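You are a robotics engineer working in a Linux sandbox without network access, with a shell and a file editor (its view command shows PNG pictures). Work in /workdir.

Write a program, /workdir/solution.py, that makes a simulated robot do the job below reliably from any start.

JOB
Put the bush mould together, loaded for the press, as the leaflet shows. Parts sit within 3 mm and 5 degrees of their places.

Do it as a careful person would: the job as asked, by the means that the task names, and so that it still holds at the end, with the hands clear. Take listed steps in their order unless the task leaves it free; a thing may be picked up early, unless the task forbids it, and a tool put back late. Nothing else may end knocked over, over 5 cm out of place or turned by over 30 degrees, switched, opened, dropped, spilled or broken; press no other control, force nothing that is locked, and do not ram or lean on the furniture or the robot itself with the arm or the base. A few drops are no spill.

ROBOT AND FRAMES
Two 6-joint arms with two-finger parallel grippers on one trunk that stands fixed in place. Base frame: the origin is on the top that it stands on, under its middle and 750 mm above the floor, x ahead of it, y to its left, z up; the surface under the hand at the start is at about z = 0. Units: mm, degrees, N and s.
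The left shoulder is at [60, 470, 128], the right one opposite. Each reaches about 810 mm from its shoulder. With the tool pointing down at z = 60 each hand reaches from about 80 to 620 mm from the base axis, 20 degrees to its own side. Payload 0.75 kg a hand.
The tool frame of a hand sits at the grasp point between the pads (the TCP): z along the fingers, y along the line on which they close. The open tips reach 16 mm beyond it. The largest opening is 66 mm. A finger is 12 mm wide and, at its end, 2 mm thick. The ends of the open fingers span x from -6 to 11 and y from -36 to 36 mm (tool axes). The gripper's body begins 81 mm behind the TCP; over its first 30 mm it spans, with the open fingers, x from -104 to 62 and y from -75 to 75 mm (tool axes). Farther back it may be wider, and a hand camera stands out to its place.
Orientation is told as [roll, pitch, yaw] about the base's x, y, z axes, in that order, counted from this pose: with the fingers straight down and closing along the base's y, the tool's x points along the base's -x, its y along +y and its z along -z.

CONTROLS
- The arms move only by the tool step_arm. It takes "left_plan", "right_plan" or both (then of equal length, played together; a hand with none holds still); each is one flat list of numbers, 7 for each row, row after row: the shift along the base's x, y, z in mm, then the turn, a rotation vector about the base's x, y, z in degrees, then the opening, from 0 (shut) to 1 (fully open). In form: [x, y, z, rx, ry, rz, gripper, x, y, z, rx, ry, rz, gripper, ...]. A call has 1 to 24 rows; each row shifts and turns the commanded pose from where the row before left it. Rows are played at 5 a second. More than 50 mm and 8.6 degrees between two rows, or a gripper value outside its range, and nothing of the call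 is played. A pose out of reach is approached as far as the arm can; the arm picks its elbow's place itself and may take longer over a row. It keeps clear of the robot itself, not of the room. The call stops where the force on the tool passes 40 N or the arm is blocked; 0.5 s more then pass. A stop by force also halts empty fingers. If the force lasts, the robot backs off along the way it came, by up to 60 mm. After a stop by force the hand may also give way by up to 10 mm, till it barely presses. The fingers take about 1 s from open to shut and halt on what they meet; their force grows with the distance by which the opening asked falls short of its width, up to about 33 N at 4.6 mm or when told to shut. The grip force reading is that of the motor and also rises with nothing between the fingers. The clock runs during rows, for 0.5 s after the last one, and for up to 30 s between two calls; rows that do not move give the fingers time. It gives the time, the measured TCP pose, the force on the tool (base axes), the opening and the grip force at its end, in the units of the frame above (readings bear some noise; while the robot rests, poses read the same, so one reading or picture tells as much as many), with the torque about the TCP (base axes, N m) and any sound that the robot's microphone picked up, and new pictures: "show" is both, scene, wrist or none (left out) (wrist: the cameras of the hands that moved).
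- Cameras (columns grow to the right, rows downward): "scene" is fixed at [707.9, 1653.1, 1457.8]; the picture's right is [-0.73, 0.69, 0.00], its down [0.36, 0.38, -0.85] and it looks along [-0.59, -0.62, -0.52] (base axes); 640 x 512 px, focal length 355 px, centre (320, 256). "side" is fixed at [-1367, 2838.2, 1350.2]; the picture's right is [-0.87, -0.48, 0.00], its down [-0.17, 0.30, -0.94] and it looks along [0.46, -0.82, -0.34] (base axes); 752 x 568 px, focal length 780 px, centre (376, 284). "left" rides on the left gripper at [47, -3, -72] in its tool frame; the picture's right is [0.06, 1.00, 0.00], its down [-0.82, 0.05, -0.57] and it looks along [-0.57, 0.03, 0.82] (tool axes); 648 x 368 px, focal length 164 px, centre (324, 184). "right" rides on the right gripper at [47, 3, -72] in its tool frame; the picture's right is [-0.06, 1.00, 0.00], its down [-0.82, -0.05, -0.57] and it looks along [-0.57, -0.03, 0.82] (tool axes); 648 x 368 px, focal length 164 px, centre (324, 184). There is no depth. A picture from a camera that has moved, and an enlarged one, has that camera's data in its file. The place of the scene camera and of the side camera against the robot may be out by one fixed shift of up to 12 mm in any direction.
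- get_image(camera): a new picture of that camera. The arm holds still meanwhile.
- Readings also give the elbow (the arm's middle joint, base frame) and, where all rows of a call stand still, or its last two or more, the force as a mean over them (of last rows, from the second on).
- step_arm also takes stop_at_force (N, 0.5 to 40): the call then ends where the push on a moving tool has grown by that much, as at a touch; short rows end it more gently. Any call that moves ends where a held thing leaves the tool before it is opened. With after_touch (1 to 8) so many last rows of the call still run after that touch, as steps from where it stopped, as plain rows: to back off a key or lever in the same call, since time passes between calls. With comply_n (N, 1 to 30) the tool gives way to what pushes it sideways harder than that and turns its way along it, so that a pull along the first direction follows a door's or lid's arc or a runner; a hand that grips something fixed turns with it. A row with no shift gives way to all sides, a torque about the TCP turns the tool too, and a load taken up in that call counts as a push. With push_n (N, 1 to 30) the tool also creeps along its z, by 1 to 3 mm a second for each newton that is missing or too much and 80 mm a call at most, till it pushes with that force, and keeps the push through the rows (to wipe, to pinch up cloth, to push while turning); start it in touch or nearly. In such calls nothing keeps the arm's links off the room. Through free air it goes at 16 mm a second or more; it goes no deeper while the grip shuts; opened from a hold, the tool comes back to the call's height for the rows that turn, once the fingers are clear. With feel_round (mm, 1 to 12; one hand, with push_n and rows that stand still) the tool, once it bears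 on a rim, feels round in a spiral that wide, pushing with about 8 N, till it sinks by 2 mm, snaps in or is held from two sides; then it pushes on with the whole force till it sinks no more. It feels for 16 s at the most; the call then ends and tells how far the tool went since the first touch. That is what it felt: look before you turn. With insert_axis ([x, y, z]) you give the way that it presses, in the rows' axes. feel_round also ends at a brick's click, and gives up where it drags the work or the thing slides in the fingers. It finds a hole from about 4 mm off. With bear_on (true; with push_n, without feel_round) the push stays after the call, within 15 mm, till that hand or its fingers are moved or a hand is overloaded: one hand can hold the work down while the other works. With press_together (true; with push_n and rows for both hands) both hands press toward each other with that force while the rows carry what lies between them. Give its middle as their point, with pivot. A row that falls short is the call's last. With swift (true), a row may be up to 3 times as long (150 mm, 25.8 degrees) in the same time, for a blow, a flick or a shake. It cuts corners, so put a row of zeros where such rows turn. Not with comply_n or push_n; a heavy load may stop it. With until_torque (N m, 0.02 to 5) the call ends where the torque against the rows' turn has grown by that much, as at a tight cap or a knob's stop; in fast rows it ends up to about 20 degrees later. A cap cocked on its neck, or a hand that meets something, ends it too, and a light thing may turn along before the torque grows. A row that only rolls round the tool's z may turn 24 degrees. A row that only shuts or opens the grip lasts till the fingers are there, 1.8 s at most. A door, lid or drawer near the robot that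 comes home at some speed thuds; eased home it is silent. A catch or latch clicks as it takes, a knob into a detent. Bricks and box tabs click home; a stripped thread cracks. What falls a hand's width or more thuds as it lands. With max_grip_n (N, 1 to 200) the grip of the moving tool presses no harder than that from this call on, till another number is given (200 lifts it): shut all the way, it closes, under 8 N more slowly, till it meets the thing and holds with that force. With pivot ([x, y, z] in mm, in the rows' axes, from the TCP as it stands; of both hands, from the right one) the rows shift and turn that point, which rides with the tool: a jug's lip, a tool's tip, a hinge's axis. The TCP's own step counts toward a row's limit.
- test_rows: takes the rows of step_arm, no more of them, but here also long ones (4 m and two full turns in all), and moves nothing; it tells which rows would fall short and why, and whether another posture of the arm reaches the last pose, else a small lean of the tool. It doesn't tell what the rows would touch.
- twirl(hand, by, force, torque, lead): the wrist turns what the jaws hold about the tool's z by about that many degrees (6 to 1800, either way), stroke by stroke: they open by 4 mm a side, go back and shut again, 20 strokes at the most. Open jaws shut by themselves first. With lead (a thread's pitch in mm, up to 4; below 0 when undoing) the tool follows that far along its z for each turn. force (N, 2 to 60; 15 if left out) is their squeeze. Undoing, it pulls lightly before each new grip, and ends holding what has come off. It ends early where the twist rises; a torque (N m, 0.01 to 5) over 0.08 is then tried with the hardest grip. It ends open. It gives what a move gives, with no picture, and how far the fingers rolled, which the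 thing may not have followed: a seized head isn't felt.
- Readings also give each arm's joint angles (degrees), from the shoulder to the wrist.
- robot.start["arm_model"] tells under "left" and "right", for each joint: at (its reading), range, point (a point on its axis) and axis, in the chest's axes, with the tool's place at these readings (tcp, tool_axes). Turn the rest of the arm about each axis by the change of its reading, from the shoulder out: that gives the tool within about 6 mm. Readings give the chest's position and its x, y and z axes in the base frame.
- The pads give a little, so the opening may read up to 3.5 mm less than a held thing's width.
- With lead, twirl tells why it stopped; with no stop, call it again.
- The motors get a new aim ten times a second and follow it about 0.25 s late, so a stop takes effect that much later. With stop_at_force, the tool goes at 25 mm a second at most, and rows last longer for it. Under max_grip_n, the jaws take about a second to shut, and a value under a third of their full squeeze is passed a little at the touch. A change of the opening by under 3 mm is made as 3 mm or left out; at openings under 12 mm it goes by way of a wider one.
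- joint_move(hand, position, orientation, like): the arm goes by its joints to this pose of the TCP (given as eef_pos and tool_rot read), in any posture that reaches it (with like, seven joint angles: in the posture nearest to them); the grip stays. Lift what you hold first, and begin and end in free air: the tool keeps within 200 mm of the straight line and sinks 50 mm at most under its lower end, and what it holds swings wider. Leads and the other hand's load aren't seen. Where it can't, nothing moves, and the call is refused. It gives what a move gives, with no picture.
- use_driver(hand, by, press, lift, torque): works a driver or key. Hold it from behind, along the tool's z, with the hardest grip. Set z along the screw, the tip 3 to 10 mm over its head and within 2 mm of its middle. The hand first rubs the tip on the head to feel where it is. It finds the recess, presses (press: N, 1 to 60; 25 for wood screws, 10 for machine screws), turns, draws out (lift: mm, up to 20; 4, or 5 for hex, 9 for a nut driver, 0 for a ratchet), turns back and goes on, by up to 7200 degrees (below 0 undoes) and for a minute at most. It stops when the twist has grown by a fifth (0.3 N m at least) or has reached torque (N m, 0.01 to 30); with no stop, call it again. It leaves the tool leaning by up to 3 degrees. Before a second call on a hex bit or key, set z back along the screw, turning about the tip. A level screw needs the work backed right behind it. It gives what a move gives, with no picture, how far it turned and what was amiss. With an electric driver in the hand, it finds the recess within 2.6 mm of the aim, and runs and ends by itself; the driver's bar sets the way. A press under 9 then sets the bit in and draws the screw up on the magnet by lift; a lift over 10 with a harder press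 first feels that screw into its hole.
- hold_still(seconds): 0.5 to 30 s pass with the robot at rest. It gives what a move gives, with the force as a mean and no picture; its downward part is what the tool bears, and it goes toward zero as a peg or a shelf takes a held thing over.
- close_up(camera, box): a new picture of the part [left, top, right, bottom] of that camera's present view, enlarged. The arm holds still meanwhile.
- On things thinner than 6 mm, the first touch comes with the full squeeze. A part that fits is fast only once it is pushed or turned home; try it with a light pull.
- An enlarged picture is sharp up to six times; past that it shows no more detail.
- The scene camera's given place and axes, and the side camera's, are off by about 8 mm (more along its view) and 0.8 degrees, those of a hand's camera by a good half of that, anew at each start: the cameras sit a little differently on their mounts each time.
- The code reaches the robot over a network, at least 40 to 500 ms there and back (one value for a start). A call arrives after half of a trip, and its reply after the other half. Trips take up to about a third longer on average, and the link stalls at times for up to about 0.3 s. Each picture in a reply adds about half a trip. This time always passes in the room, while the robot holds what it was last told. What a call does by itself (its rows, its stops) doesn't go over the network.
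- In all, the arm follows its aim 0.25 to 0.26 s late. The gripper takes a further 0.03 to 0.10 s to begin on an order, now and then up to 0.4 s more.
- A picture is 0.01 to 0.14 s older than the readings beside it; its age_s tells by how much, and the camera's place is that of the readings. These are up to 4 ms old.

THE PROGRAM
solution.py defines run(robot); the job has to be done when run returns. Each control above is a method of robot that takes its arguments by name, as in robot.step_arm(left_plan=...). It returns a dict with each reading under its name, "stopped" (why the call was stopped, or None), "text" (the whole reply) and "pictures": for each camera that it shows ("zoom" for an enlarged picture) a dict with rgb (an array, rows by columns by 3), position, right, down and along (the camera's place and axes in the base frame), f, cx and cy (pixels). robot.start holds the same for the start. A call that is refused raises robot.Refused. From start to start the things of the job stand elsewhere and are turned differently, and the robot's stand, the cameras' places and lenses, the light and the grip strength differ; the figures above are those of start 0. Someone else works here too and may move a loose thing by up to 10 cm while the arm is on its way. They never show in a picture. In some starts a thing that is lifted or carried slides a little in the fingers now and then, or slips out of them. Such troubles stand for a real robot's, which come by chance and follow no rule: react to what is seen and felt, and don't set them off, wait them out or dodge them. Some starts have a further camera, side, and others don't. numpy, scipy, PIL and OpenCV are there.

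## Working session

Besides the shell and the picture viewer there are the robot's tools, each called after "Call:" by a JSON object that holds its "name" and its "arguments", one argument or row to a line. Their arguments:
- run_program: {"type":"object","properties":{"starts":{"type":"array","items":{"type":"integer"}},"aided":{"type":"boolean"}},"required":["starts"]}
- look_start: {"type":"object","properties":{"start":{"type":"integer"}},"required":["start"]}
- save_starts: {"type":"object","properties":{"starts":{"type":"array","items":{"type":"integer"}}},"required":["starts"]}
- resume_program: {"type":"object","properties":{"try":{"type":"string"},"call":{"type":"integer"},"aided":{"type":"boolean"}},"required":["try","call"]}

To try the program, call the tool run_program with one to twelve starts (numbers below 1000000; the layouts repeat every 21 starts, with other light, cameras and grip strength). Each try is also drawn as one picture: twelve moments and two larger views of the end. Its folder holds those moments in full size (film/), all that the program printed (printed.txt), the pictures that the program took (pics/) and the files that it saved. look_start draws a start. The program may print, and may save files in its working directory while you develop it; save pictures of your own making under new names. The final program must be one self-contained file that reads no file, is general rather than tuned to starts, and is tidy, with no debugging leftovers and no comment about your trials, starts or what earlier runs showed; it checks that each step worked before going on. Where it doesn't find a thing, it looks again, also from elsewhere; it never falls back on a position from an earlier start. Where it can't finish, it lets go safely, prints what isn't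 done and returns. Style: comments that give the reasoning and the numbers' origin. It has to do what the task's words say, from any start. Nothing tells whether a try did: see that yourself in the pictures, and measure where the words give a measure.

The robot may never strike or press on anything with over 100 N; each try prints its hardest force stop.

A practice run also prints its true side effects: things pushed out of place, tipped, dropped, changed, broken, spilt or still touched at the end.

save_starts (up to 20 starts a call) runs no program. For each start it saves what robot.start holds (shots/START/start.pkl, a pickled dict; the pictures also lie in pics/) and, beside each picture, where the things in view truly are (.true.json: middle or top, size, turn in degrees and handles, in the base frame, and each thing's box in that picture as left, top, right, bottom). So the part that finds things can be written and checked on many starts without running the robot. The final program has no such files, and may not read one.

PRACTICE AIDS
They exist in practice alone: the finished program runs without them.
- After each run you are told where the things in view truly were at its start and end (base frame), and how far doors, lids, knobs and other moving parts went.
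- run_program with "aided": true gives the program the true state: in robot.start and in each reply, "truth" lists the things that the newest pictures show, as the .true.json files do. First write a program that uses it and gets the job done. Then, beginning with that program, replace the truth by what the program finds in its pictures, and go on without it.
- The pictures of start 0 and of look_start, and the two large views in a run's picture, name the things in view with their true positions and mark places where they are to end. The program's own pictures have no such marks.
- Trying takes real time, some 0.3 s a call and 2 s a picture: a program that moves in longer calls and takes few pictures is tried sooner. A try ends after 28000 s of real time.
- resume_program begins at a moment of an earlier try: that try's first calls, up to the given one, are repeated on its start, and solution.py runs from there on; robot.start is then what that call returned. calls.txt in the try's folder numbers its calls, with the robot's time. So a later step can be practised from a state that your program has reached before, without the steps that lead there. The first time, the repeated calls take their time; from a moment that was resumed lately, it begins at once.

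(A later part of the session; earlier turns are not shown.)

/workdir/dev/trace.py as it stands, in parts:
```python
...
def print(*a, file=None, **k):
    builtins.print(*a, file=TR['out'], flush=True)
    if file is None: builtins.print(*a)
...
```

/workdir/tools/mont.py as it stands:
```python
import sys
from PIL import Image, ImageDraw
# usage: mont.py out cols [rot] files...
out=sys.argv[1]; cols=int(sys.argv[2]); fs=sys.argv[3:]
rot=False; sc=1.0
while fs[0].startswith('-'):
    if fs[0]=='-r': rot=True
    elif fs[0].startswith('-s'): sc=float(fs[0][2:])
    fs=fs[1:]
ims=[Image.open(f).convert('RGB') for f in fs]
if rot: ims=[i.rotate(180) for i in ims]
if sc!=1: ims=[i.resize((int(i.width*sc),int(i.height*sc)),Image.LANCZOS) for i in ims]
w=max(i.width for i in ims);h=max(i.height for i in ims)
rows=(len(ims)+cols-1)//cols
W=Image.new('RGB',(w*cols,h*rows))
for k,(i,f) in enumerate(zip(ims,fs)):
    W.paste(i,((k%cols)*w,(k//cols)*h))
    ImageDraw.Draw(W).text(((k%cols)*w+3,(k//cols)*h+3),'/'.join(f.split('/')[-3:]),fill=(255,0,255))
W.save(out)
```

```bash
cd /workdir; sed -n 1320,1700p solution.py
```

```text
    """Where a part goes, in the base's frame. From `entry` mm above it something guides it."""

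    def __init__(self, kind, T, entry):
        self.kind, self.T, self.entry = kind, T, entry
        self.yaws = np.arange(24) * 15 * DEG if kind.is_round else (0, np.pi)
        self.fetched = False    # whether a part has been picked up for it
        self.body = None        # the part that was let go here


def leaflet_places():
    """The leaflet's steps 2 to 9. Each begins on the right, where fewer parts can easily be brought."""
    top = BASE.height / 2
    guide_tops, core_tops = (top - HOLE_DEPTH + pin.height for pin in (GUIDE_PIN, CORE_PIN))
    cavity_top = top + CAVITY_PLATE.height
    pot_top = cavity_top + POT_PLATE.height
    charge_top = pot_top - POT_DEPTH + CHARGE.height
    # The plunger plate's holes begin 12 mm above the plunger's face.
    steps = [(GUIDE_PIN, GUIDE_X, top - HOLE_DEPTH, top), (CORE_PIN, CORE_X, top - HOLE_DEPTH, top),
             (TUBE, CORE_X, top, core_tops), (CAVITY_PLATE, [0], top, guide_tops),
             (SHELL, CORE_X, top, cavity_top), (POT_PLATE, [0], cavity_top, guide_tops),
             (CHARGE, CHARGE_X, pot_top - POT_DEPTH, pot_top), (PLUNGER_PLATE, [0], charge_top, guide_tops - 12)]
    return [Place(kind, flat(x, 0, foot + kind.height / 2), mouth - foot) for kind, xs, foot, mouth in steps for x in xs]


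def is_plate(kind):
    return kind.length > 100


def top_plate(bodies):
    return [body for body in bodies if is_plate(body.kind)][-1]


def span(held):
    """How wide a held part is between the fingers."""
    return (held.kind.length, held.kind.width, held.kind.height)[np.argmax(np.abs(held.T[1, :3]))]


def by_its_ends(held):
    """That grasp only serves to take a part out of a tight spot."""
    return abs(span(held) - held.kind.width) > 1


def room_to_open(held):
    """An opening that leaves 5 mm on either side of a part."""
    return min(MAX_OPENING, span(held) + 10)


def upended(T, up):
    """A round part's pose with that end called its top which points along `up`."""
    return T if T[:3, 2] @ up > 0 else T @ pose(np.diag([1.0, -1, -1]))


def grasp(body, yaw, lean, share=1.0):
    """The tool pose that takes a body by its top, and the body's pose in that tool frame.

    A lying part in a tight spot is taken at another `share` of the way from its middle to there.
    """
    kind, T = body.kind, body.T
    corner = 6 * abs(np.sin(lean))      # a leaning fingertip's corner is that much below its middle
    if tilt_of(T) < 45 * DEG:
        T = upended(T, UP)
        R, depth = T[:3, :3] @ attitude(yaw, lean), kind.bite / 2 - corner
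    else:
        R, depth = attitude(np.arctan2(T[1, 2], T[0, 2]) + yaw, lean), min(5, kind.width / 2 - 2 - corner)
        T = upended(T, R[:, 1] - R[:, 2] * (1, 1, 0))   # its top is towards the hand, or at one pad
    tip = apply(T, share * (kind.height - kind.bite) / 2 * UP) + R[:, 2] * depth / np.cos(lean)
    if abs(R[:, 1] @ T[:3, 2]) > 0.7:
        # By its ends: it may lie along a wall, so only half of each 12 mm pad goes on it.
        back = -share * min(kind.width / 2 - 1, 8) * unit(R[:, 2] * (1, 1, 0))
        tip = T[:3, 3] + back - min(depth, kind.bite - kind.width / 2) * UP
    tool = pose(R, tip - R @ TIP)
    return tool, Body(kind, inverse(tool) @ T)


class Option:
    """A way to do something, and how easy it is for the arm (see Job.ease)."""

    def __init__(self, ease=-np.inf, **what):
        self.ease = ease
        self.__dict__.update(what)

    def __bool__(self):
        return bool(self.ease > -np.inf)


def easiest(options):
    return max(options, key=lambda option: option.ease, default=Option())


HOVER = 16.0        # a held part's height over its entry while the camera looks
EASY_ENOUGH = 20.0  # of 21.3: no need to look for a better way


class Job(Bench):
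    def __init__(self, robot):
        super().__init__(robot)
        self.places = self.to_do = leaflet_places()
        self.tried = []     # grasps for the present place: one that has failed is second choice
        self.put_downs = 0  # tries at emptying the hand since the last grasp

    # -- planning

    def ease(self, arm, tool, opening, rise, bodies, held=None):
        """Points for working at a pose and `rise` mm above it: up to 12 for clearance, 4.5 for
        slack in the joints and 4.8 for a bent elbow, which places the tool more precisely."""
        q = arm.solve(tool)
        high = None if q is None else arm.solve(shifted(tool, rise * UP), q)
        if high is None:
            return -np.inf
        hand = hand_solids(tool, opening, held)
        bottom = lowest(hand)
        # What is lower than the fingertips can't be met on the way down.
        obstacles = Obstacles([solid for solid in solids_of(bodies) if highest([solid]) > bottom - 0.5])
        clear = min(obstacles.clearance(hand), lowest(hand[2:]))
        if clear < 2.5 or bottom < -0.5:
            return -np.inf
        return (min(clear, 12) + 0.3 * min(arm.slack(q), arm.slack(high), 15)
                + 0.12 * min(min(q[2], high[2]) / DEG - 20, 40) - (0.02 * abs(q[3]) + 0.004 * abs(q[5])) / DEG)

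    def plan_seat(self, arm, held, place):
        """How to turn a held part for its place."""
        if by_its_ends(held):
            return Option()
        target = self.base @ place.T
        rim = highest(solids_of([top_plate(self.built())]))
        # What the part goes over ends up between the fingers with it.
        bodies = [body for body in self.bodies() if is_plate(body.kind) or norm((body.T - target)[:2, 3]) > 5]
        options = []
        for yaw in place.yaws:
            seat = place.T @ flat(0, 0, 0, yaw)
            tool = self.base @ seat @ inverse(held.T)
            # It is let go that much above its place, so that the fingertips stay above the rim.
            height = max(0.0, rim + 0.8 - lowest(finger_solids(tool, room_to_open(held))))
            if height < place.entry - 2 or held.kind is CHARGE:
                rise = place.entry + HOVER + 8 - height
                ease = self.ease(arm, shifted(tool, height * UP), room_to_open(held), rise, bodies)
                options.append(Option(ease, seat=seat, height=height))
        return easiest(options)

    def plan_spot(self, arm, held, spot):
        """How to stand a held part on a free spot, or else to lay it there with room to turn it up."""
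        kind, bodies, options = held.kind, self.bodies(), []
        x, _, z = FINGERS_DOWN @ held.T[:3, 2]
        lean = 0 if by_its_ends(held) else wrap(np.arctan2(-z, x), np.pi)
        lying = pose(attitude(0, lean) @ held.T[:3, :3], kind.width / 2 * UP)
        obstacles = Obstacles(solids_of(bodies))
        for rest, yaw in itertools.product([kind.rest] + [lying] * kind.is_round, np.arange(12) * 30 * DEG):
            body = Body(kind, flat(*spot, 0, yaw) @ rest)
            if obstacles.clearance(solids_of([body])) > 20:
                tools = [body.T @ inverse(held.T)] + [grasp(body, 0, 45 * DEG)[0]] * (rest is lying)
                ease = min(self.ease(arm, tool, room_to_open(held), 50, bodies) for tool in tools)
                options.append(Option(ease - 3 * (rest is lying), T=body.T))
        return easiest(options)

    def free_spots(self, kind):
        """Places with room round them, those first that are within easy reach of both arms."""
        obstacles = Obstacles(solids_of(self.bodies()))
        disc = post((0, 1, kind.width / 2 + 10), (0, 60, kind.width / 2 + 25))
        spots = [(x, y) for x in range(130, 440, 25) for y in range(-400, 301, 25)
                 if obstacles.clearance([(disc, flat(x, y))]) > 15]
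        return sorted(spots, key=lambda spot: abs(spot[1]) + 0.5 * abs(spot[0] - 170))

    def plan_pick(self, body, onward):
        """The arm and grasp for a body; `onward(arm, held)` plans what follows with it."""
        kind, options = body.kind, []
        others = [other for other in self.bodies() if other is not body]
        upright = tilt_of(body.T) < 45 * DEG
        is_short = max(kind.length, kind.height) < MAX_OPENING - 10
        yaws = np.arange(0, 360, 15 if upright and kind.is_round else 90 if is_short else 180) * DEG
        # A lying part has to turn by a right angle: at best half of it before the grasp, half after.
        shares, leans = (((1,), (0, 10, 20, -12, 30, -24, -34, 40, -44, 50)) if upright else
                         ((1, 1.2, 0, -1.2), (45, -45, 40, -40, 50, 33, -33, 25, -25, 16, -16, 8, -8, 2, -2)))
        for share, lean in itertools.product(shares, leans):
            cost = 0.1 * (abs(lean) if upright else 45 + abs(45 - abs(lean))) + 5 * (share != 1)
            for arm in self.arms:
                picks = []
                for yaw in yaws:
                    tool, held = grasp(body, yaw, lean * DEG, share)
                    ease = self.ease(arm, tool, room_to_open(held), kind.bite + 45, others)
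                    ease -= 5 * sum(norm(gap(tool, T) / np.r_[[25 * DEG] * 3, 10, 10, 10]) < 1 for T in self.tried)
                    # The hand comes straight down, so it needs level jaws to get round a leaning part.
                    ease -= 60 * max(0, abs(tool[2, 1]) - 0.05)
                    picks.append(Option(ease, arm=arm, body=body, grasp=(yaw, lean * DEG, share), held=held))
                for pick in [easiest(picks)] if upright and kind.is_round else picks:
                    if pick:
                        pick.then = onward(arm, pick.held)
                        pick.ease = (pick.ease + pick.then.ease - cost) / 2
                        options.append(pick)
            if easiest(options).ease > EASY_ENOUGH - cost - 1:
                break
        return easiest(options)

    def plan_moves(self, parts):
        """Ways to move one of `parts` to a free spot: the handiest spots first, then fewer of the others."""
        parts = [body for body in parts if self.plan_pick(body, lambda arm, held: Option(EASY_ENOUGH))]
        spots = self.free_spots(parts[0].kind) if parts else []
        for spot in spots[:12:2] + spots[12::6]:
            yield easiest(self.plan_pick(body, lambda arm, held: self.plan_spot(arm, held, spot)) for body in parts)

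    def plan_fetch(self, parts, place):
        """How to bring one of `parts` to a place: straight there, or else by way of a free spot."""
        def seat(arm, held):
            return self.plan_seat(arm, held, place)

        direct = easiest(self.plan_pick(body, seat) for body in parts)
        if direct.ease <= 12:
            for move in self.plan_moves(parts):
                if move.ease > direct.ease and self.plan_pick(Body(place.kind, move.then.T), seat).ease > 12:
                    return move
        return direct

    def plan_clearing(self, parts, place):
        """How to move aside a loose neighbour that keeps the hand from `parts`."""
        others = [body for body in self.loose if body not in parts]
        for other in sorted(others, key=lambda body: min(norm((body.T - part.T)[:2, 3]) for part in parts))[:4]:
            self.loose.remove(other)
            helps = self.plan_fetch(parts, place)
            self.loose.append(other)
            move = helps and next(filter(None, self.plan_moves([other])), None)
            if move:
                return move
        return Option()

    def plan(self, place):
        """What to pick up next for a place, and what to do with it."""
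        parts = [body for body in self.loose if body.kind is place.kind]
        if not parts:
            raise Surprise("no %s is in sight" % place.kind.name)
        # One that has missed its place would be in the way of the next.
        parts = [body for body in parts if (np.abs(apply(inverse(self.base), body.T[:3, 3])[:2])
                                            < (BASE.length / 2, BASE.width / 2)).all()] or parts
        plan = self.plan_fetch(parts, place) or self.plan_clearing(parts, place)
        if not plan:
            self.misses += [body for body in parts if not overlaps(body, self.misses)]
            raise Surprise("neither arm can bring the %s to its place" % place.kind.name)
        return plan

    # -- picking

    def look_at(self, arm, body):
        """Measure a loose part from close by. It may have been moved since the survey."""
        kind, others = body.kind, [other for other in self.bodies() if other is not body]
        view = arm.picture(apply(body.T, body.shape.corners()), 18)
        spread = np.r_[[(2 if is_askew(body.T) else 0.7) * DEG] * 2, 10 * DEG, 10, 10, 2.5]
        starts = [shifted(body.T, (x, y, 0)) for x, y in ((0, 0), (4, 0), (-4, 0), (0, 4), (0, -4))]
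        match = best(fit(body.shape, T, [view], spread, 2.5, 0.3, others, body.T) for T in starts)
        # From straight above a part may glare white; then only a very good fit counts.
        if match.merit() < (FOUND if has_colour(kind, match.T, [view], others) else 0.68):
            self.misses.append(body)
            raise Surprise("the %s isn't where it was" % kind.name)
        body.T = match.T

    def pick(self, plan):
        arm, body, kind = plan.arm, plan.body, plan.body.kind
        self.tried.append(grasp(body, *plan.grasp)[0])
        arm.grip = room_to_open(plan.held)
        self.travel(arm, shifted(self.tried[-1], (kind.bite + 25) * UP))
        self.look_at(arm, body)
        tool, held = grasp(body, *plan.grasp)
        over = highest(solids_of([body])) + 3 - lowest(finger_solids(tool, 0))
        arm.approach(shifted(tool, over * UP), [TIP], 1.5)
        arm.slide(shifted(tool, 2.5 * UP), free=False)
        for limit in (14, 9, 8, 8):     # the joints' friction alone may leave the first move 10 mm short
            miss = apply(arm.tool(), TIP) - apply(tool, TIP)
            if norm(miss) > limit:
                raise Surprise("the fingers met something on their way down to the %s" % kind.name)
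            if abs(miss @ tool[:3, 1]) < 0.8 and norm(miss[:2]) < 1.5 and miss[2] < 1.2:
                break
            arm.step(tool, [TIP])
        arm.set_grip(0, rest=2, max_grip_n=15 if kind is CHARGE else 200)
        self.loose.remove(body)
        # The pads centre the part between them.
        planned = inverse(arm.tool()) @ tool
        arm.held, self.put_downs = Body(kind, shifted(planned @ held.T, -apply(planned, TIP) * (0, 1, 0))), 0
        self.check_hold(arm)

    def check_hold(self, arm):
        """The opening reads up to 3.5 mm less than a held thing's width."""
        held = arm.held
        if not -5.5 < arm.opening - span(held) < 2:
            arm.held, arm.grip = None, min(MAX_OPENING, max(arm.opening + 6, room_to_open(held)))
            raise Surprise("the fingers stand %.1f mm apart, so they don't hold the %s" % (arm.opening, held.kind.name))

    def look_in_hand(self, arm, view):
        """Measure how the held part sits. The pads leave it free to slide and turn along them.

        Unless it has slipped, it is within a degree and a millimetre of where it was taken. Steel
        over steel shows faintly, so a pose far from there has to fit clearly better.
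        """
        held, axes = arm.held, np.kron(np.eye(2), view.tool[:3, :3])
        T = view.tool @ held.T
        firm, loose = (axes @ np.diag(np.r_[np.array(turns) * DEG, shifts] ** 2) @ axes.T for turns, shifts in
                       (((0.7, 0.7, 0.7), (1, 0.5, 1.5)), ((1.5, 8, 1.5), (5, 0.8, 5))))
        match = fit(held.kind.gripped, T, [view], firm, 1, 0.2)
        starts = [T] if match.merit() > 0.68 else [
            nudge(T, np.r_[angle * DEG * view.tool[:3, 1], 0, 0, -drop])
            for drop in (0, 3, 6, 9, 13) for angle in (0, 7, -7, 15, -15)]
        slipped = best(fit(held.kind.gripped, start, [view], loose, 2.5, 0.2) for start in starts)
        if slipped.merit() > match.merit() + 0.05:
            match = slipped
        if match.merit() < 0.35:
            raise Trouble("the %s doesn't show between the fingers as it should" % held.kind.name)
        held.T = inverse(view.tool) @ match.T

    # -- placing

    def look_at_mould(self, view, members, part):
        """The base's pose as a picture of the mould's `members` has it; `part` goes on them."""
        mould, spread = Assembly(members), np.r_[0.3 * DEG, 0.3 * DEG, 2 * DEG, 5, 5, 1.5]
        match = best(fit(mould, self.base, [view], spread, reach, 0.4, [part]) for reach in (1.5, 4))
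        if match.merit() < 0.45:
            raise Surprise("the mould isn't where it was")
        base = match.T
        if norm((base - self.base)[:2, 3]) > 4:
            self.base = level(base)
        if is_plate(part.kind):
            return base
        # The plate that takes a small part has a play of its own on the guide pins.
        plate = top_plate(members)
        others = [part] + [Body(body.kind, base @ body.T) for body in members if body is not plate]
        spread = np.r_[[0.3 * DEG] * 3, 0.8, 0.8, 0.5]
        return fit(plate.shape, base @ plate.T, [view], spread, 1.2, 0.2, others).T @ inverse(plate.T)

    def hover(self, arm, place, plan):
        """A pose near a place from which the camera sees both the held part and the mould."""
        kind, (along, across) = place.kind, self.base[:3, :2].T
        tool = shifted(self.base @ plan.seat @ inverse(arm.held.T), (place.entry + HOVER) * UP)
        if kind is CHARGE:
            # Only an end of the pot tells where it lies lengthwise: the one on the camera's side.
            return shifted(tool, (22 * np.sign(tool[:3, 0] @ along) - place.T[0, 3]) * along)
        if is_plate(kind):
            # A plate would hide the mould, so it hovers beside it, rather far than near.
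            bodies = self.bodies()
            sides = [(abs(side), shifted(tool, side * across + 0.3 * abs(side) * UP)) for side in (130, -130, 95, -95)]
            return max(sides, key=lambda side: side[0] / 7 + self.ease(arm, side[1], arm.opening, 10, bodies, arm.held))[1]
        return tool

    def aim(self, arm, place):
        """Hover over a place and see the held part and the mould in one picture, so that what
        the arm is off by drops out. Returns the plan and the base's pose as seen."""
        kind = place.kind
        for _ in range(3):
            plan = self.plan_seat(arm, arm.held, place)
            if not plan:
                raise Trouble("the %s can't reach its place as it sits in the hand" % kind.name)
            self.travel(arm, self.hover(arm, place, plan))
            self.check_hold(arm)
            before, part = arm.held.T, arm.tool() @ arm.held.T
            below = pose(self.base[:3, :3], part[:3, 3] - (place.entry + HOVER) * UP)
            points = np.vstack([apply(below, cuboid((-45, 45), (-30, 30), (0, 12)).corners),
                                apply(part, kind.shape.corners())])
            view = arm.picture(None if is_plate(kind) else points, 4)
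            self.look_in_hand(arm, view)
            base = self.look_at_mould(view, self.mould, Body(kind, view.tool @ arm.held.T))
            if norm(gap(arm.held.T, before)[:3]) < 6 * DEG:
                return plan, base
        raise Trouble("the %s keeps turning in the fingers" % kind.name)

    def enter(self, arm, mouth, leading, within):
        """Start the held part into its place; tells whether it went in.

        With the tool at `mouth`, the part's `leading` points are level with what guides it. Each
        step strays by about 0.6 mm, so the part is only pushed while it is `within` so many mm of
        its line, and else moved across. A chamfer may need 10 N to draw it in.
        """
        arm.approach(shifted(mouth, 2.5 * UP), leading, within)
        self.check_hold(arm)
        push = 0
        for _ in range(14):
            height = arm.tool()[2, 3] - mouth[2, 3]
            if height < -3.5 or push > 12:
                break
            if height > -1.5 and arm.off_line(mouth, leading) > within + 0.3:
                arm.step(shifted(mouth, min(height + 0.3, 2) * UP), leading, free=False)
            else:
                arm.step(shifted(mouth, (min(height, 0) - 2.5) * UP), leading, False, push)
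                push += 4 * (arm.tool()[2, 3] - mouth[2, 3] > min(height, 0) - 1)
        return height < -3.5

    def lower(self, arm, goal, is_well=lambda: True):
        """Straight down to `goal`, while all is well; tells whether the tool got there, give or take 3 mm.
```

```bash
cd /workdir; sed -n 1700,2031p solution.py
```

```text
        """Straight down to `goal`, while all is well; tells whether the tool got there, give or take 3 mm.

        The line lies halfway between where the part was seen to go and where it has been led.
        The soft joints push with about 1.5 N for each mm that the command lies beyond what the
        part meets, so 10 mm at a time stays gentle.
        """
        goal, push = shifted(goal, (arm.tool() - goal)[:3, 3] * (0.5, 0.5, 0)), 0
        height = arm.tool()[2, 3] - goal[2, 3]
        while push <= 8 and height > 1.5 and is_well():
            arm.slide(shifted(goal, max(0, height - 10) * UP), 11, False, push)
            before, height = height, arm.tool()[2, 3] - goal[2, 3]
            push = 0 if height < before - 1.5 else push + 4
        return height < 3

    def thread(self, arm, place, seat):
        """Lower a plate along the guide pins to `seat`; tells whether it got there.

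        Where one hole catches, the plate turns between the pads, and from 3.3 degrees on (1.4 mm
        of play in 24) it wedges. So it is seen before each step, and at 2 degrees its lower end
        is raised again.
        """
        def ends():
            self.check_hold(arm)
            self.look_in_hand(arm, arm.picture())
            return apply(arm.tool() @ arm.held.T, [(x, 0, 0) for x in GUIDE_X])[:, 2] - seat[2, 3]

        for _ in range(4):
            if self.lower(arm, seat @ inverse(arm.held.T), lambda: np.ptp(ends()) < 2 * DEG * np.ptp(GUIDE_X)):
                return True
            height = ends().max()
            arm.slide(shifted(seat @ inverse(arm.held.T), height * UP), 4, False)
            # It may have caught on a pin's very top, or have left the hand at too steep a lean.
            if height > place.entry - 3 or not self.plan_seat(arm, arm.held, place):
                break
        return False

    def let_go(self, arm, in_pot=False):
        """A charge hangs free over the pot, whose walls leave the fingers 1 mm a side to open."""
        held, arm.held = arm.held, None
        if not in_pot:
            arm.relax()
        arm.set_grip(span(held) + 2.2 if in_pot else room_to_open(held), rest=2)
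        arm.slide(shifted(arm.tool(), (held.kind.bite + 14) * UP), free=False)

    def insert(self, arm, place):
        """Put the held part in its place."""
        kind = place.kind
        for _ in range(5):
            plan, base = self.aim(arm, place)
            seated = base @ plan.seat @ inverse(arm.held.T)
            mouth, release = (shifted(seated, height * UP) for height in (place.entry, plan.height))
            if is_plate(kind):
                arm.slide(shifted(mouth, (HOVER + 6) * UP), 16)
            ends = GUIDE_X if is_plate(kind) else (0,) if kind.is_round else (15, -15)
            leading = apply(arm.held.T, [(x, 0, -kind.height / 2) for x in ends])
            if kind is CHARGE:
                # The pot leaves it 4 mm of play and the fingers no room: it falls the last 11 mm.
                arm.approach(shifted(release, 2.5 * UP), leading, 0.95)
                is_in = -2 < (arm.tool() - release)[2, 3] < 4.5 and arm.off_line(release, leading) < 1.3
            elif is_plate(kind):
                is_in = self.enter(arm, mouth, leading, 0.9) and self.thread(arm, place, release @ arm.held.T)
            else:
                is_in = self.enter(arm, mouth, leading, 0.6) and self.lower(arm, release)
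            self.check_hold(arm)
            if is_in:
                self.put(place, plan.seat)
                return self.let_go(arm, kind is CHARGE)
            print("The %s came to rest %.0f mm above its place; aiming again." % (kind.name, (arm.tool() - seated)[2, 3]))
            arm.relax()
            arm.slide(shifted(arm.tool(), ((mouth - arm.tool())[2, 3] + HOVER + 6) * UP), 6, False)
        raise Surprise("the %s doesn't go in" % kind.name)

    def viewpoints(self, point, slant, both_ends=False):
        """Poses from which a hand's camera looks down on a point, `slant` off the vertical and
        from 200 mm; the easiest first, and the arm that is there. `both_ends` of the mould show
        only from straight beside it."""
        # Only so far ahead of the tool's axis is there neither the picture's rim nor a finger.
        options, ahead = [], np.clip(slant, 8 * DEG, 20 * DEG)
        for arm, yaw in itertools.product(self.arms, (90, -90, 55, -55, 125, -125)):
            R = attitude(yaw_of(self.base) + yaw * DEG, slant - ahead)
            tool = pose(R, point - R @ (arm.mount[:3, 3] + 200 * np.array([-np.sin(ahead), 0, np.cos(ahead)])))
            ease = self.ease(arm, tool, MAX_OPENING, 30, self.bodies()) + 10 * (arm is self.active)
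            options.append(Option(ease + 30 * (both_ends and abs(yaw) == 90), arm=arm, tool=tool))
        if not any(options):
            raise Surprise("neither camera gets a view of the mould")
        return sorted(filter(None, options), key=lambda option: -option.ease)

    def measure(self, arm, place, is_home=False):
        """How the part at a place sits, in the base's frame.

        The edges of a part that is home lie close to those of its seat and can draw a fit away,
        so a raised pose has to fit clearly better: all the more in the pot, whose walls are dark.
        """
        kind, seat, members = place.kind, place.body.T, [body for body in self.mould if body is not place.body]
        half = np.array([max(50, kind.length / 2), 35, kind.height / 2])
        points = apply(self.base @ place.T, cuboid(*zip(-half, half)).corners)
        view = arm.picture(np.vstack([points, apply(self.base, BASE.shape.corners())]) if is_plate(kind) else points, 6)
        base = self.look_at_mould(view, members, Body(kind, self.base @ seat))
        if is_plate(kind):
            # Pins and plates can lean together, so only the base itself tells where the place is.
            spread = np.r_[0.3 * DEG, 0.3 * DEG, DEG, 5, 5, 1]
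            base = fit(BASE.shape, base, [view], spread, 2, 0.25, self.built(base)[1:], level(base)).T
        others, play = [Body(body.kind, base @ body.T) for body in members], 0.6 if kind.is_round else 2.5
        spread = np.r_[0.4 * DEG, 0.4 * DEG, play * DEG, play, play, 0.5]
        home = best(fit(kind.shape, base @ flat(x, 0) @ seat, [view], spread, 1.5, 0.25, others)
                    for x in ((0, 2.5, -2.5) if is_plate(kind) else (0,)))
        spread = np.r_[4 * DEG, 4 * DEG, 2 * play * DEG, 2 * play, 2 * play, 8]
        raised = best(fit(kind.shape, shifted(base @ seat, height * UP), [view], spread, 2.0, 0.25, others)
                      for height in np.arange(2, place.entry + 3, 4.0))
        match = home if is_home or raised.merit() < home.merit() + (0.17 if kind is CHARGE else 0.05) else raised
        match.T = inverse(base) @ match.T
        return match

    def measure_charges(self):
        """Where each charge in the pot lies, and the shift that would take it to its place.

        From one side the pot's dark walls can pass for a charge's edge, so it is seen from two.
        """
        members = [body for body in self.mould if body.kind is not CHARGE]
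        base, views = self.base, []
        seats = [base @ body.T for body in self.mould if body.kind is CHARGE]
        pot = apply(base @ top_plate(members).T, cuboid((-65, 65), (-28, 28), (0, 10)).corners)
        for slant in (8, -8):
            option = self.viewpoints(pot.mean(0), slant * DEG)[0]
            self.travel(option.arm, option.tool)
            views.append(option.arm.picture(pot, 6))
            views[-1].align(self.look_at_mould(views[-1], members, Body(CHARGE, seats[-1])), base)
        others = [Body(body.kind, base @ body.T) for body in members]
        spread = np.r_[0.4 * DEG, 0.4 * DEG, 4 * DEG, 2.5, 2.5, 0.5]
        # The pot leaves a charge 5 mm of play lengthwise and 4 mm across.
        starts = [flat(x, y) for x in (-5, -2.5, 0, 2.5, 5) for y in (-3, 0, 3)]
        found = [best(fit(CHARGE.shape, seat @ start, views, spread, 1.5, 0.25, others) for start in starts).T
                 for seat in seats]
        if any(abs(wrap(yaw_of(T) - yaw_of(seat))) > 5 * DEG for T, seat in zip(found, seats)):
            print("A rubber charge lies more than 5 degrees askew in the pot.")
        return [(T, (seat - T)[:3, 3] * (1, 1, 0)) for T, seat in zip(found, seats)]

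    def drag(self, T, shift):
        """Shift a charge that lies at T in the pot, with the shut fingertips pressed on its top."""
        top, options = apply(T, CHARGE.height / 2 * UP), []
        for arm, yaw in itertools.product(self.arms, yaw_of(T) + np.arange(4) * 90 * DEG):
            tool = pose(attitude(yaw, 0), top - attitude(yaw, 0) @ TIP)
            options.append(Option(self.ease(arm, shifted(tool, 2 * UP), 0, 50, self.bodies()), arm=arm, tool=tool))
        if not any(options):
            return
        arm, tool = easiest(options).arm, easiest(options).tool
        arm.grip = 0
        self.travel(arm, shifted(tool, 30 * UP))
        arm.approach(shifted(tool, 4 * UP), [TIP], 1.5)
        arm.step(shifted(tool, -2 * UP), [TIP], False, 2)
        arm.haul(shift, 2.5)
        arm.slide(shifted(arm.tool(), 25 * UP), free=False)

    def centre_charges(self):
        """Letting go of one charge can shift the other, so each time all are measured. They are
        brought to within 1.5 of the 3 mm allowed; the rest is for the pot plate's own play."""
        for drags_left in reversed(range(12)):
            T, shift = max(self.measure_charges(), key=lambda found: norm(found[1]))
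            if norm(shift) < 1.5:
                return
            if drags_left:
                self.drag(T, shift)
        print("A rubber charge still lies %.1f mm off its place." % norm(shift))

    def shove(self, plate, shift):
        """Push a plate by `shift` along or across its length with the shut fingertips, if a hand gets there.

        The fingers lean by more than their edges slope (19 and 11 degrees), so that only the tip's
        corner touches, 5.5 mm from its middle. The command leads by a mm more at a time, as in `Arm.haul`.
        """
        ahead, options = unit(shift), []
        half = np.abs(ahead @ self.base[:3, :2]) @ (plate.kind.length, plate.kind.width) / 2
        tip = plate.T[:3, 3] - (half + 5.5) * ahead
        for arm, (yaw, lean) in itertools.product(self.arms, ((0, 27), (180, -19))):
            R = attitude(np.arctan2(ahead[1], ahead[0]) + yaw * DEG, lean * DEG)
            tool = pose(R, tip - R @ TIP)
            ease = self.ease(arm, shifted(tool, -16 * ahead), MAX_OPENING, 50, self.bodies())
            options.append(Option(ease, arm=arm, tool=tool))
        if not any(options):
            return False
        arm, tool = easiest(options).arm, easiest(options).tool
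        arm.grip = 0
        self.travel(arm, shifted(tool, 4 * UP - 20 * ahead))
        for distance in (12, 7, 3):
            arm.slide(shifted(tool, -distance * ahead))
        for lead in range(12):
            arm.step(shifted(tool, shift + lead * ahead), [TIP], free=False)
            if (tip + shift - apply(arm.tool(), TIP)) @ ahead < 0.5:
                break
        arm.slide(shifted(tool, -16 * ahead), free=False)
        arm.grip = MAX_OPENING
        return True

    def centre_plate(self, arm, place):
        """Shove a plate towards its place, unless it is within 1.1 mm; tells whether it has been shoved.

        The guide pins can lean by 3 degrees, which takes a plate 2 mm along, with all that is in it.
        The plunger plate would drag the charges, so it is left to ride on the pot plate.
        """
        if place.kind is PLUNGER_PLATE:
            place = next(done for done in self.places if done.kind is POT_PLATE)
        T = self.measure(arm, place, is_home=True).T
        plate, shift = Body(place.kind, self.base @ T), (place.body.T - T)[:2, 3]
        axes = [axis for axis in np.argsort(-np.abs(shift)) if abs(shift[axis]) > 0.7]
        return norm(shift) > 1.1 and any(self.shove(plate, shift[axis] * self.base[:3, axis]) for axis in axes)

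    def put(self, place, T):
        place.body = Body(place.kind, T)
        self.mould.append(place.body)

    def verify(self, place, shoves_left=5):
        """A part has to sit within 3 mm and 5 degrees; else, seen so thrice, it counts as loose again."""
        kind = place.kind
        # From aslant heights show as well as shifts; but then the pot's walls mirror a charge.
        slant = 8 if kind is CHARGE else 35 if is_plate(kind) else 45
        for option in self.viewpoints((self.base @ place.T)[:3, 3], slant * DEG, is_plate(kind))[:3]:
            self.travel(option.arm, option.tool)
            match = self.measure(option.arm, place)
            off = gap(match.T, place.body.T)
            if match.merit() < 0.35:
                continue
            if kind is CHARGE and abs(off[5]) < 2:      # on the pot's floor no fingers get round it again
                return self.centre_charges()
            if is_plate(kind) and abs(off[5]) < 2 and shoves_left and self.centre_plate(option.arm, place):
                return self.verify(place, shoves_left - 1)
            # A small part is measured against the plate it sits in, which leaves less for its own share.
            if norm(off[3:]) < (3 if is_plate(kind) else 2.5) and norm(off[:2] if kind.is_round else off[:3]) < 4 * DEG:
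                return
        self.mould.remove(place.body)
        place.body = None
        if match.merit() < 0.35:
            raise Surprise("the %s doesn't show in its place" % kind.name)
        self.loose.append(Body(kind, self.base @ match.T))
        raise Trouble("the %s sits %.1f mm and %.1f degrees off its place" % (kind.name, norm(off[3:]), norm(off[:3]) / DEG))

    def stand(self, arm, plan):
        """Stand the held part on the top, as `plan_spot` planned it."""
        kind = arm.held.kind
        self.travel(arm, shifted(plan.T @ inverse(arm.held.T), 30 * UP))
        self.check_hold(arm)
        self.look_in_hand(arm, arm.picture(apply(arm.tool() @ arm.held.T, kind.shape.corners()), 15))
        tool = plan.T @ inverse(arm.held.T)
        if self.ease(arm, tool, room_to_open(arm.held), 30, self.bodies()) == -np.inf:
            raise Trouble("the %s can't be put down there as it sits in the hand" % kind.name)
        arm.approach(shifted(tool, 3 * UP), [TIP], 3)
        arm.step(shifted(tool, -1.5 * UP), [TIP], free=False)
        self.loose.append(Body(kind, shifted(plan.T, (arm.tool() - tool)[:3, 3] * (1, 1, 0))))
        self.let_go(arm)

    def empty_hand(self, arm):
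        """Stand what a hand holds on a free spot; failing that twice, lay it down there as it hangs."""
        self.check_hold(arm)
        self.put_downs += 1
        spots = sorted(self.free_spots(arm.held.kind), key=lambda spot: norm(spot - arm.tool()[:2, 3]))
        for spot in spots[:30:3] if self.put_downs <= 2 else ():
            plan = self.plan_spot(arm, arm.held, spot)
            if plan.ease > 12:
                return self.stand(arm, plan)
        for spot in spots:
            tool = pose(arm.tool()[:3, :3], (*spot, 0))
            tool = shifted(tool, -lowest(hand_solids(tool, arm.opening, arm.held)) * UP)
            if self.ease(arm, tool, room_to_open(arm.held), 50, self.bodies()) > 0:
                self.travel(arm, shifted(tool, 30 * UP))
                self.lower(arm, tool)
                self.forget()
                return self.let_go(arm)
        raise Trouble("there is no spot to put down the %s" % arm.held.kind.name)

    # -- the whole

    def bring(self, place):
        for _ in range(3):
            plan = self.plan(place)
            self.pick(plan)
            place.fetched = True
            if hasattr(plan.then, "seat"):
                return self.insert(plan.arm, place)
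            self.stand(plan.arm, plan.then)
        raise Trouble("the %s doesn't get any nearer to its place" % place.kind.name)

    def fill(self, place):
        """One try at a place, from wherever the last one ended."""
        for arm in self.arms:
            if arm.held:
                self.empty_hand(arm)
        if not (self.stock_known and (place.body or any(body.kind is place.kind for body in self.loose))):
            self.take_stock([later for later in self.to_do if not later.body])
            # Whether a part that has dropped into its place sits well, `verify` will tell.
            for body in self.loose[:]:
                if body.kind is place.kind and not place.body and norm((body.T - self.base @ place.T)[:3, 3]) < 8:
                    self.loose.remove(body)
                    self.misses.append(body)
                    self.put(place, place.T)
        if not place.body:
            self.bring(place)
        self.verify(place)

    def assemble(self):
        self.calibrate()
        while self.to_do:
            self.persist(self.fill, 14, self.to_do[0])
            self.to_do, self.tried = self.to_do[1:], []

    def persist(self, action, tries, *arguments):
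        for left in reversed(range(tries)):
            try:
                return action(*arguments)
            except (Trouble, self.robot.Refused) as trouble:
                if not left:
                    raise Trouble(trouble)
                print("Trying again: %s." % trouble)
                if isinstance(trouble, Surprise):
                    self.forget()

    def withdraw(self, arm):
        if arm.held:
            self.empty_hand(arm)
        self.park(arm)


def run(robot):
    job = Job(robot)
    try:
        job.assemble()
        print("The mould is together and loaded.")
    except Trouble as trouble:
        print("Stopping, as %s. Not in the mould: %s." % (trouble, ", ".join(place.kind.name for place in job.to_do)))
    for arm in job.arms:
        try:
            job.persist(job.withdraw, 3, arm)
        except Trouble as trouble:
            print("The %s hand isn't clear: %s." % (arm.name, trouble))
```

```bash
cd /workdir; fs=$(ls runs/078_start705/pics/*.png | awk -F/ '{split($NF,a,"_"); if (a[1]>=530) print}'); echo $fs | wc -w; python3 tools/mont.py /tmp/v.png 5 -s0.45 $fs
```

```text
27
```

View /tmp/v.png

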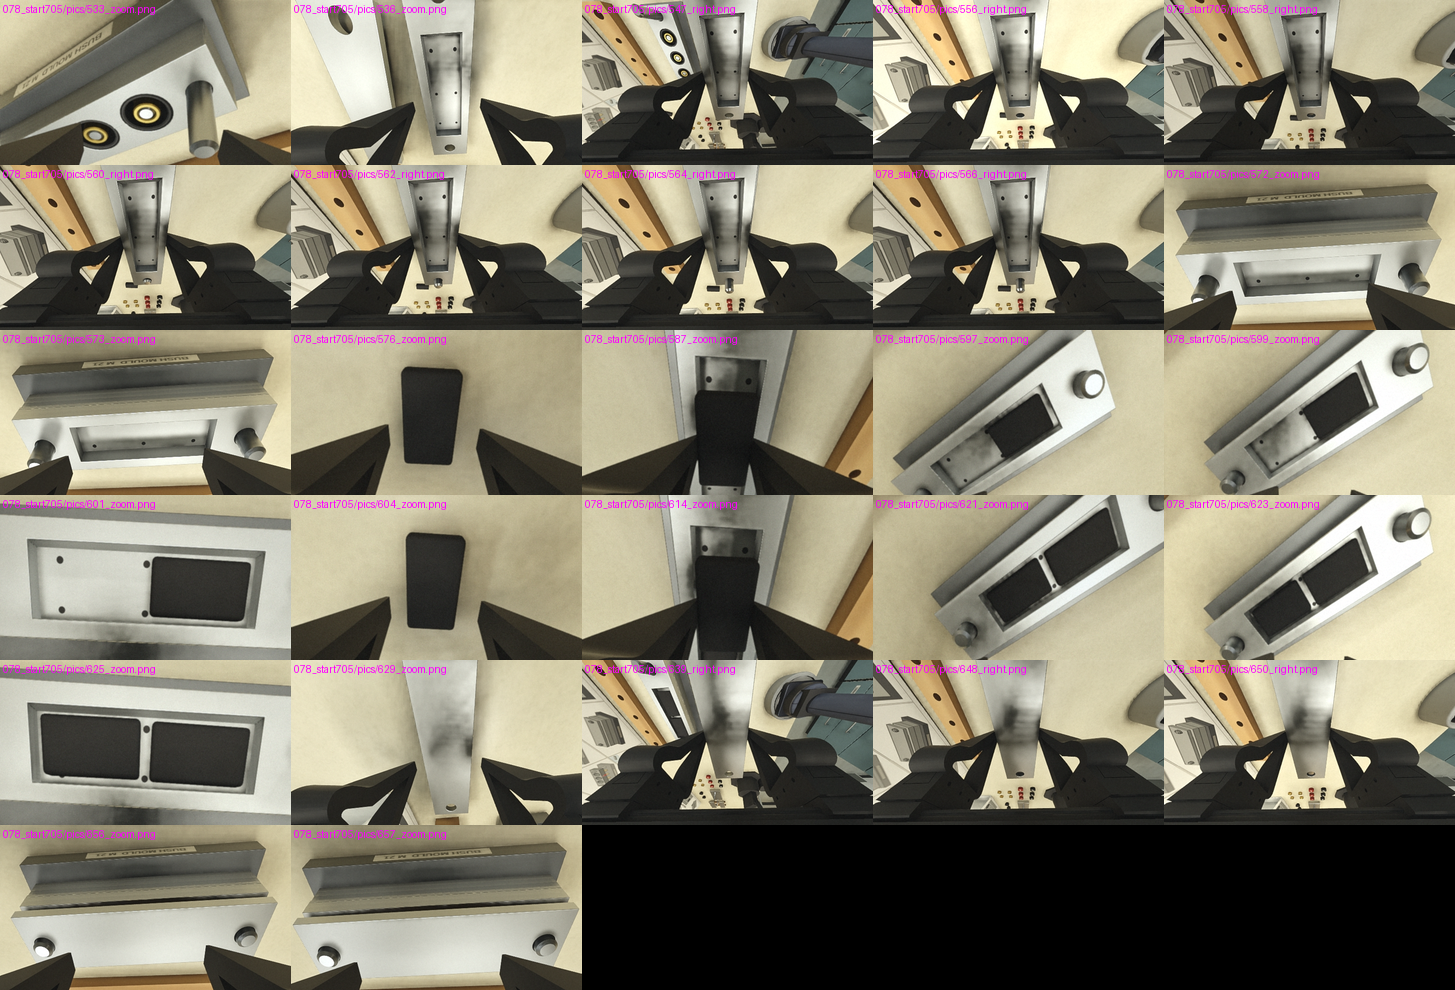

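```bash
cd /workdir; cat > /tmp/inner.py <<'E'
import sys,glob,json,numpy as np
from PIL import Image, ImageDraw
# the picture in which the pot plate hovers beside the loaded cavities
rows=[]
for run,bx,by,yaw in [a.split(',') for a in sys.argv[1:]]:
    fs=sorted(glob.glob('/workdir/runs/%s/pics/*.png'%run),key=lambda f:int(f.split('/')[-1].split('_')[0]))
    whole=[i for i,f in enumerate(fs) if not f.endswith('zoom.png')]
    # groups of whole pictures; the second last group is the pot plate
    groups=[]
    for i in whole:
        if groups and i==groups[-1][-1]+1: groups[-1].append(i)
        else: groups.append([i])
    i=groups[-2][0]
    rows.append([fs[i-2],fs[i]])
print(' '.join(f for r in rows for f in r))
E
python3 tools/mont.py /tmp/v.png 4 -s0.6 $(python3 /tmp/inner.py 078_start703,0,0,0 078_start704,0,0,0 078_start705,0,0,0 078_start706,0,0,0 078_start709,0,0,0 078_start710,0,0,0)
```

```text
(no output)
```

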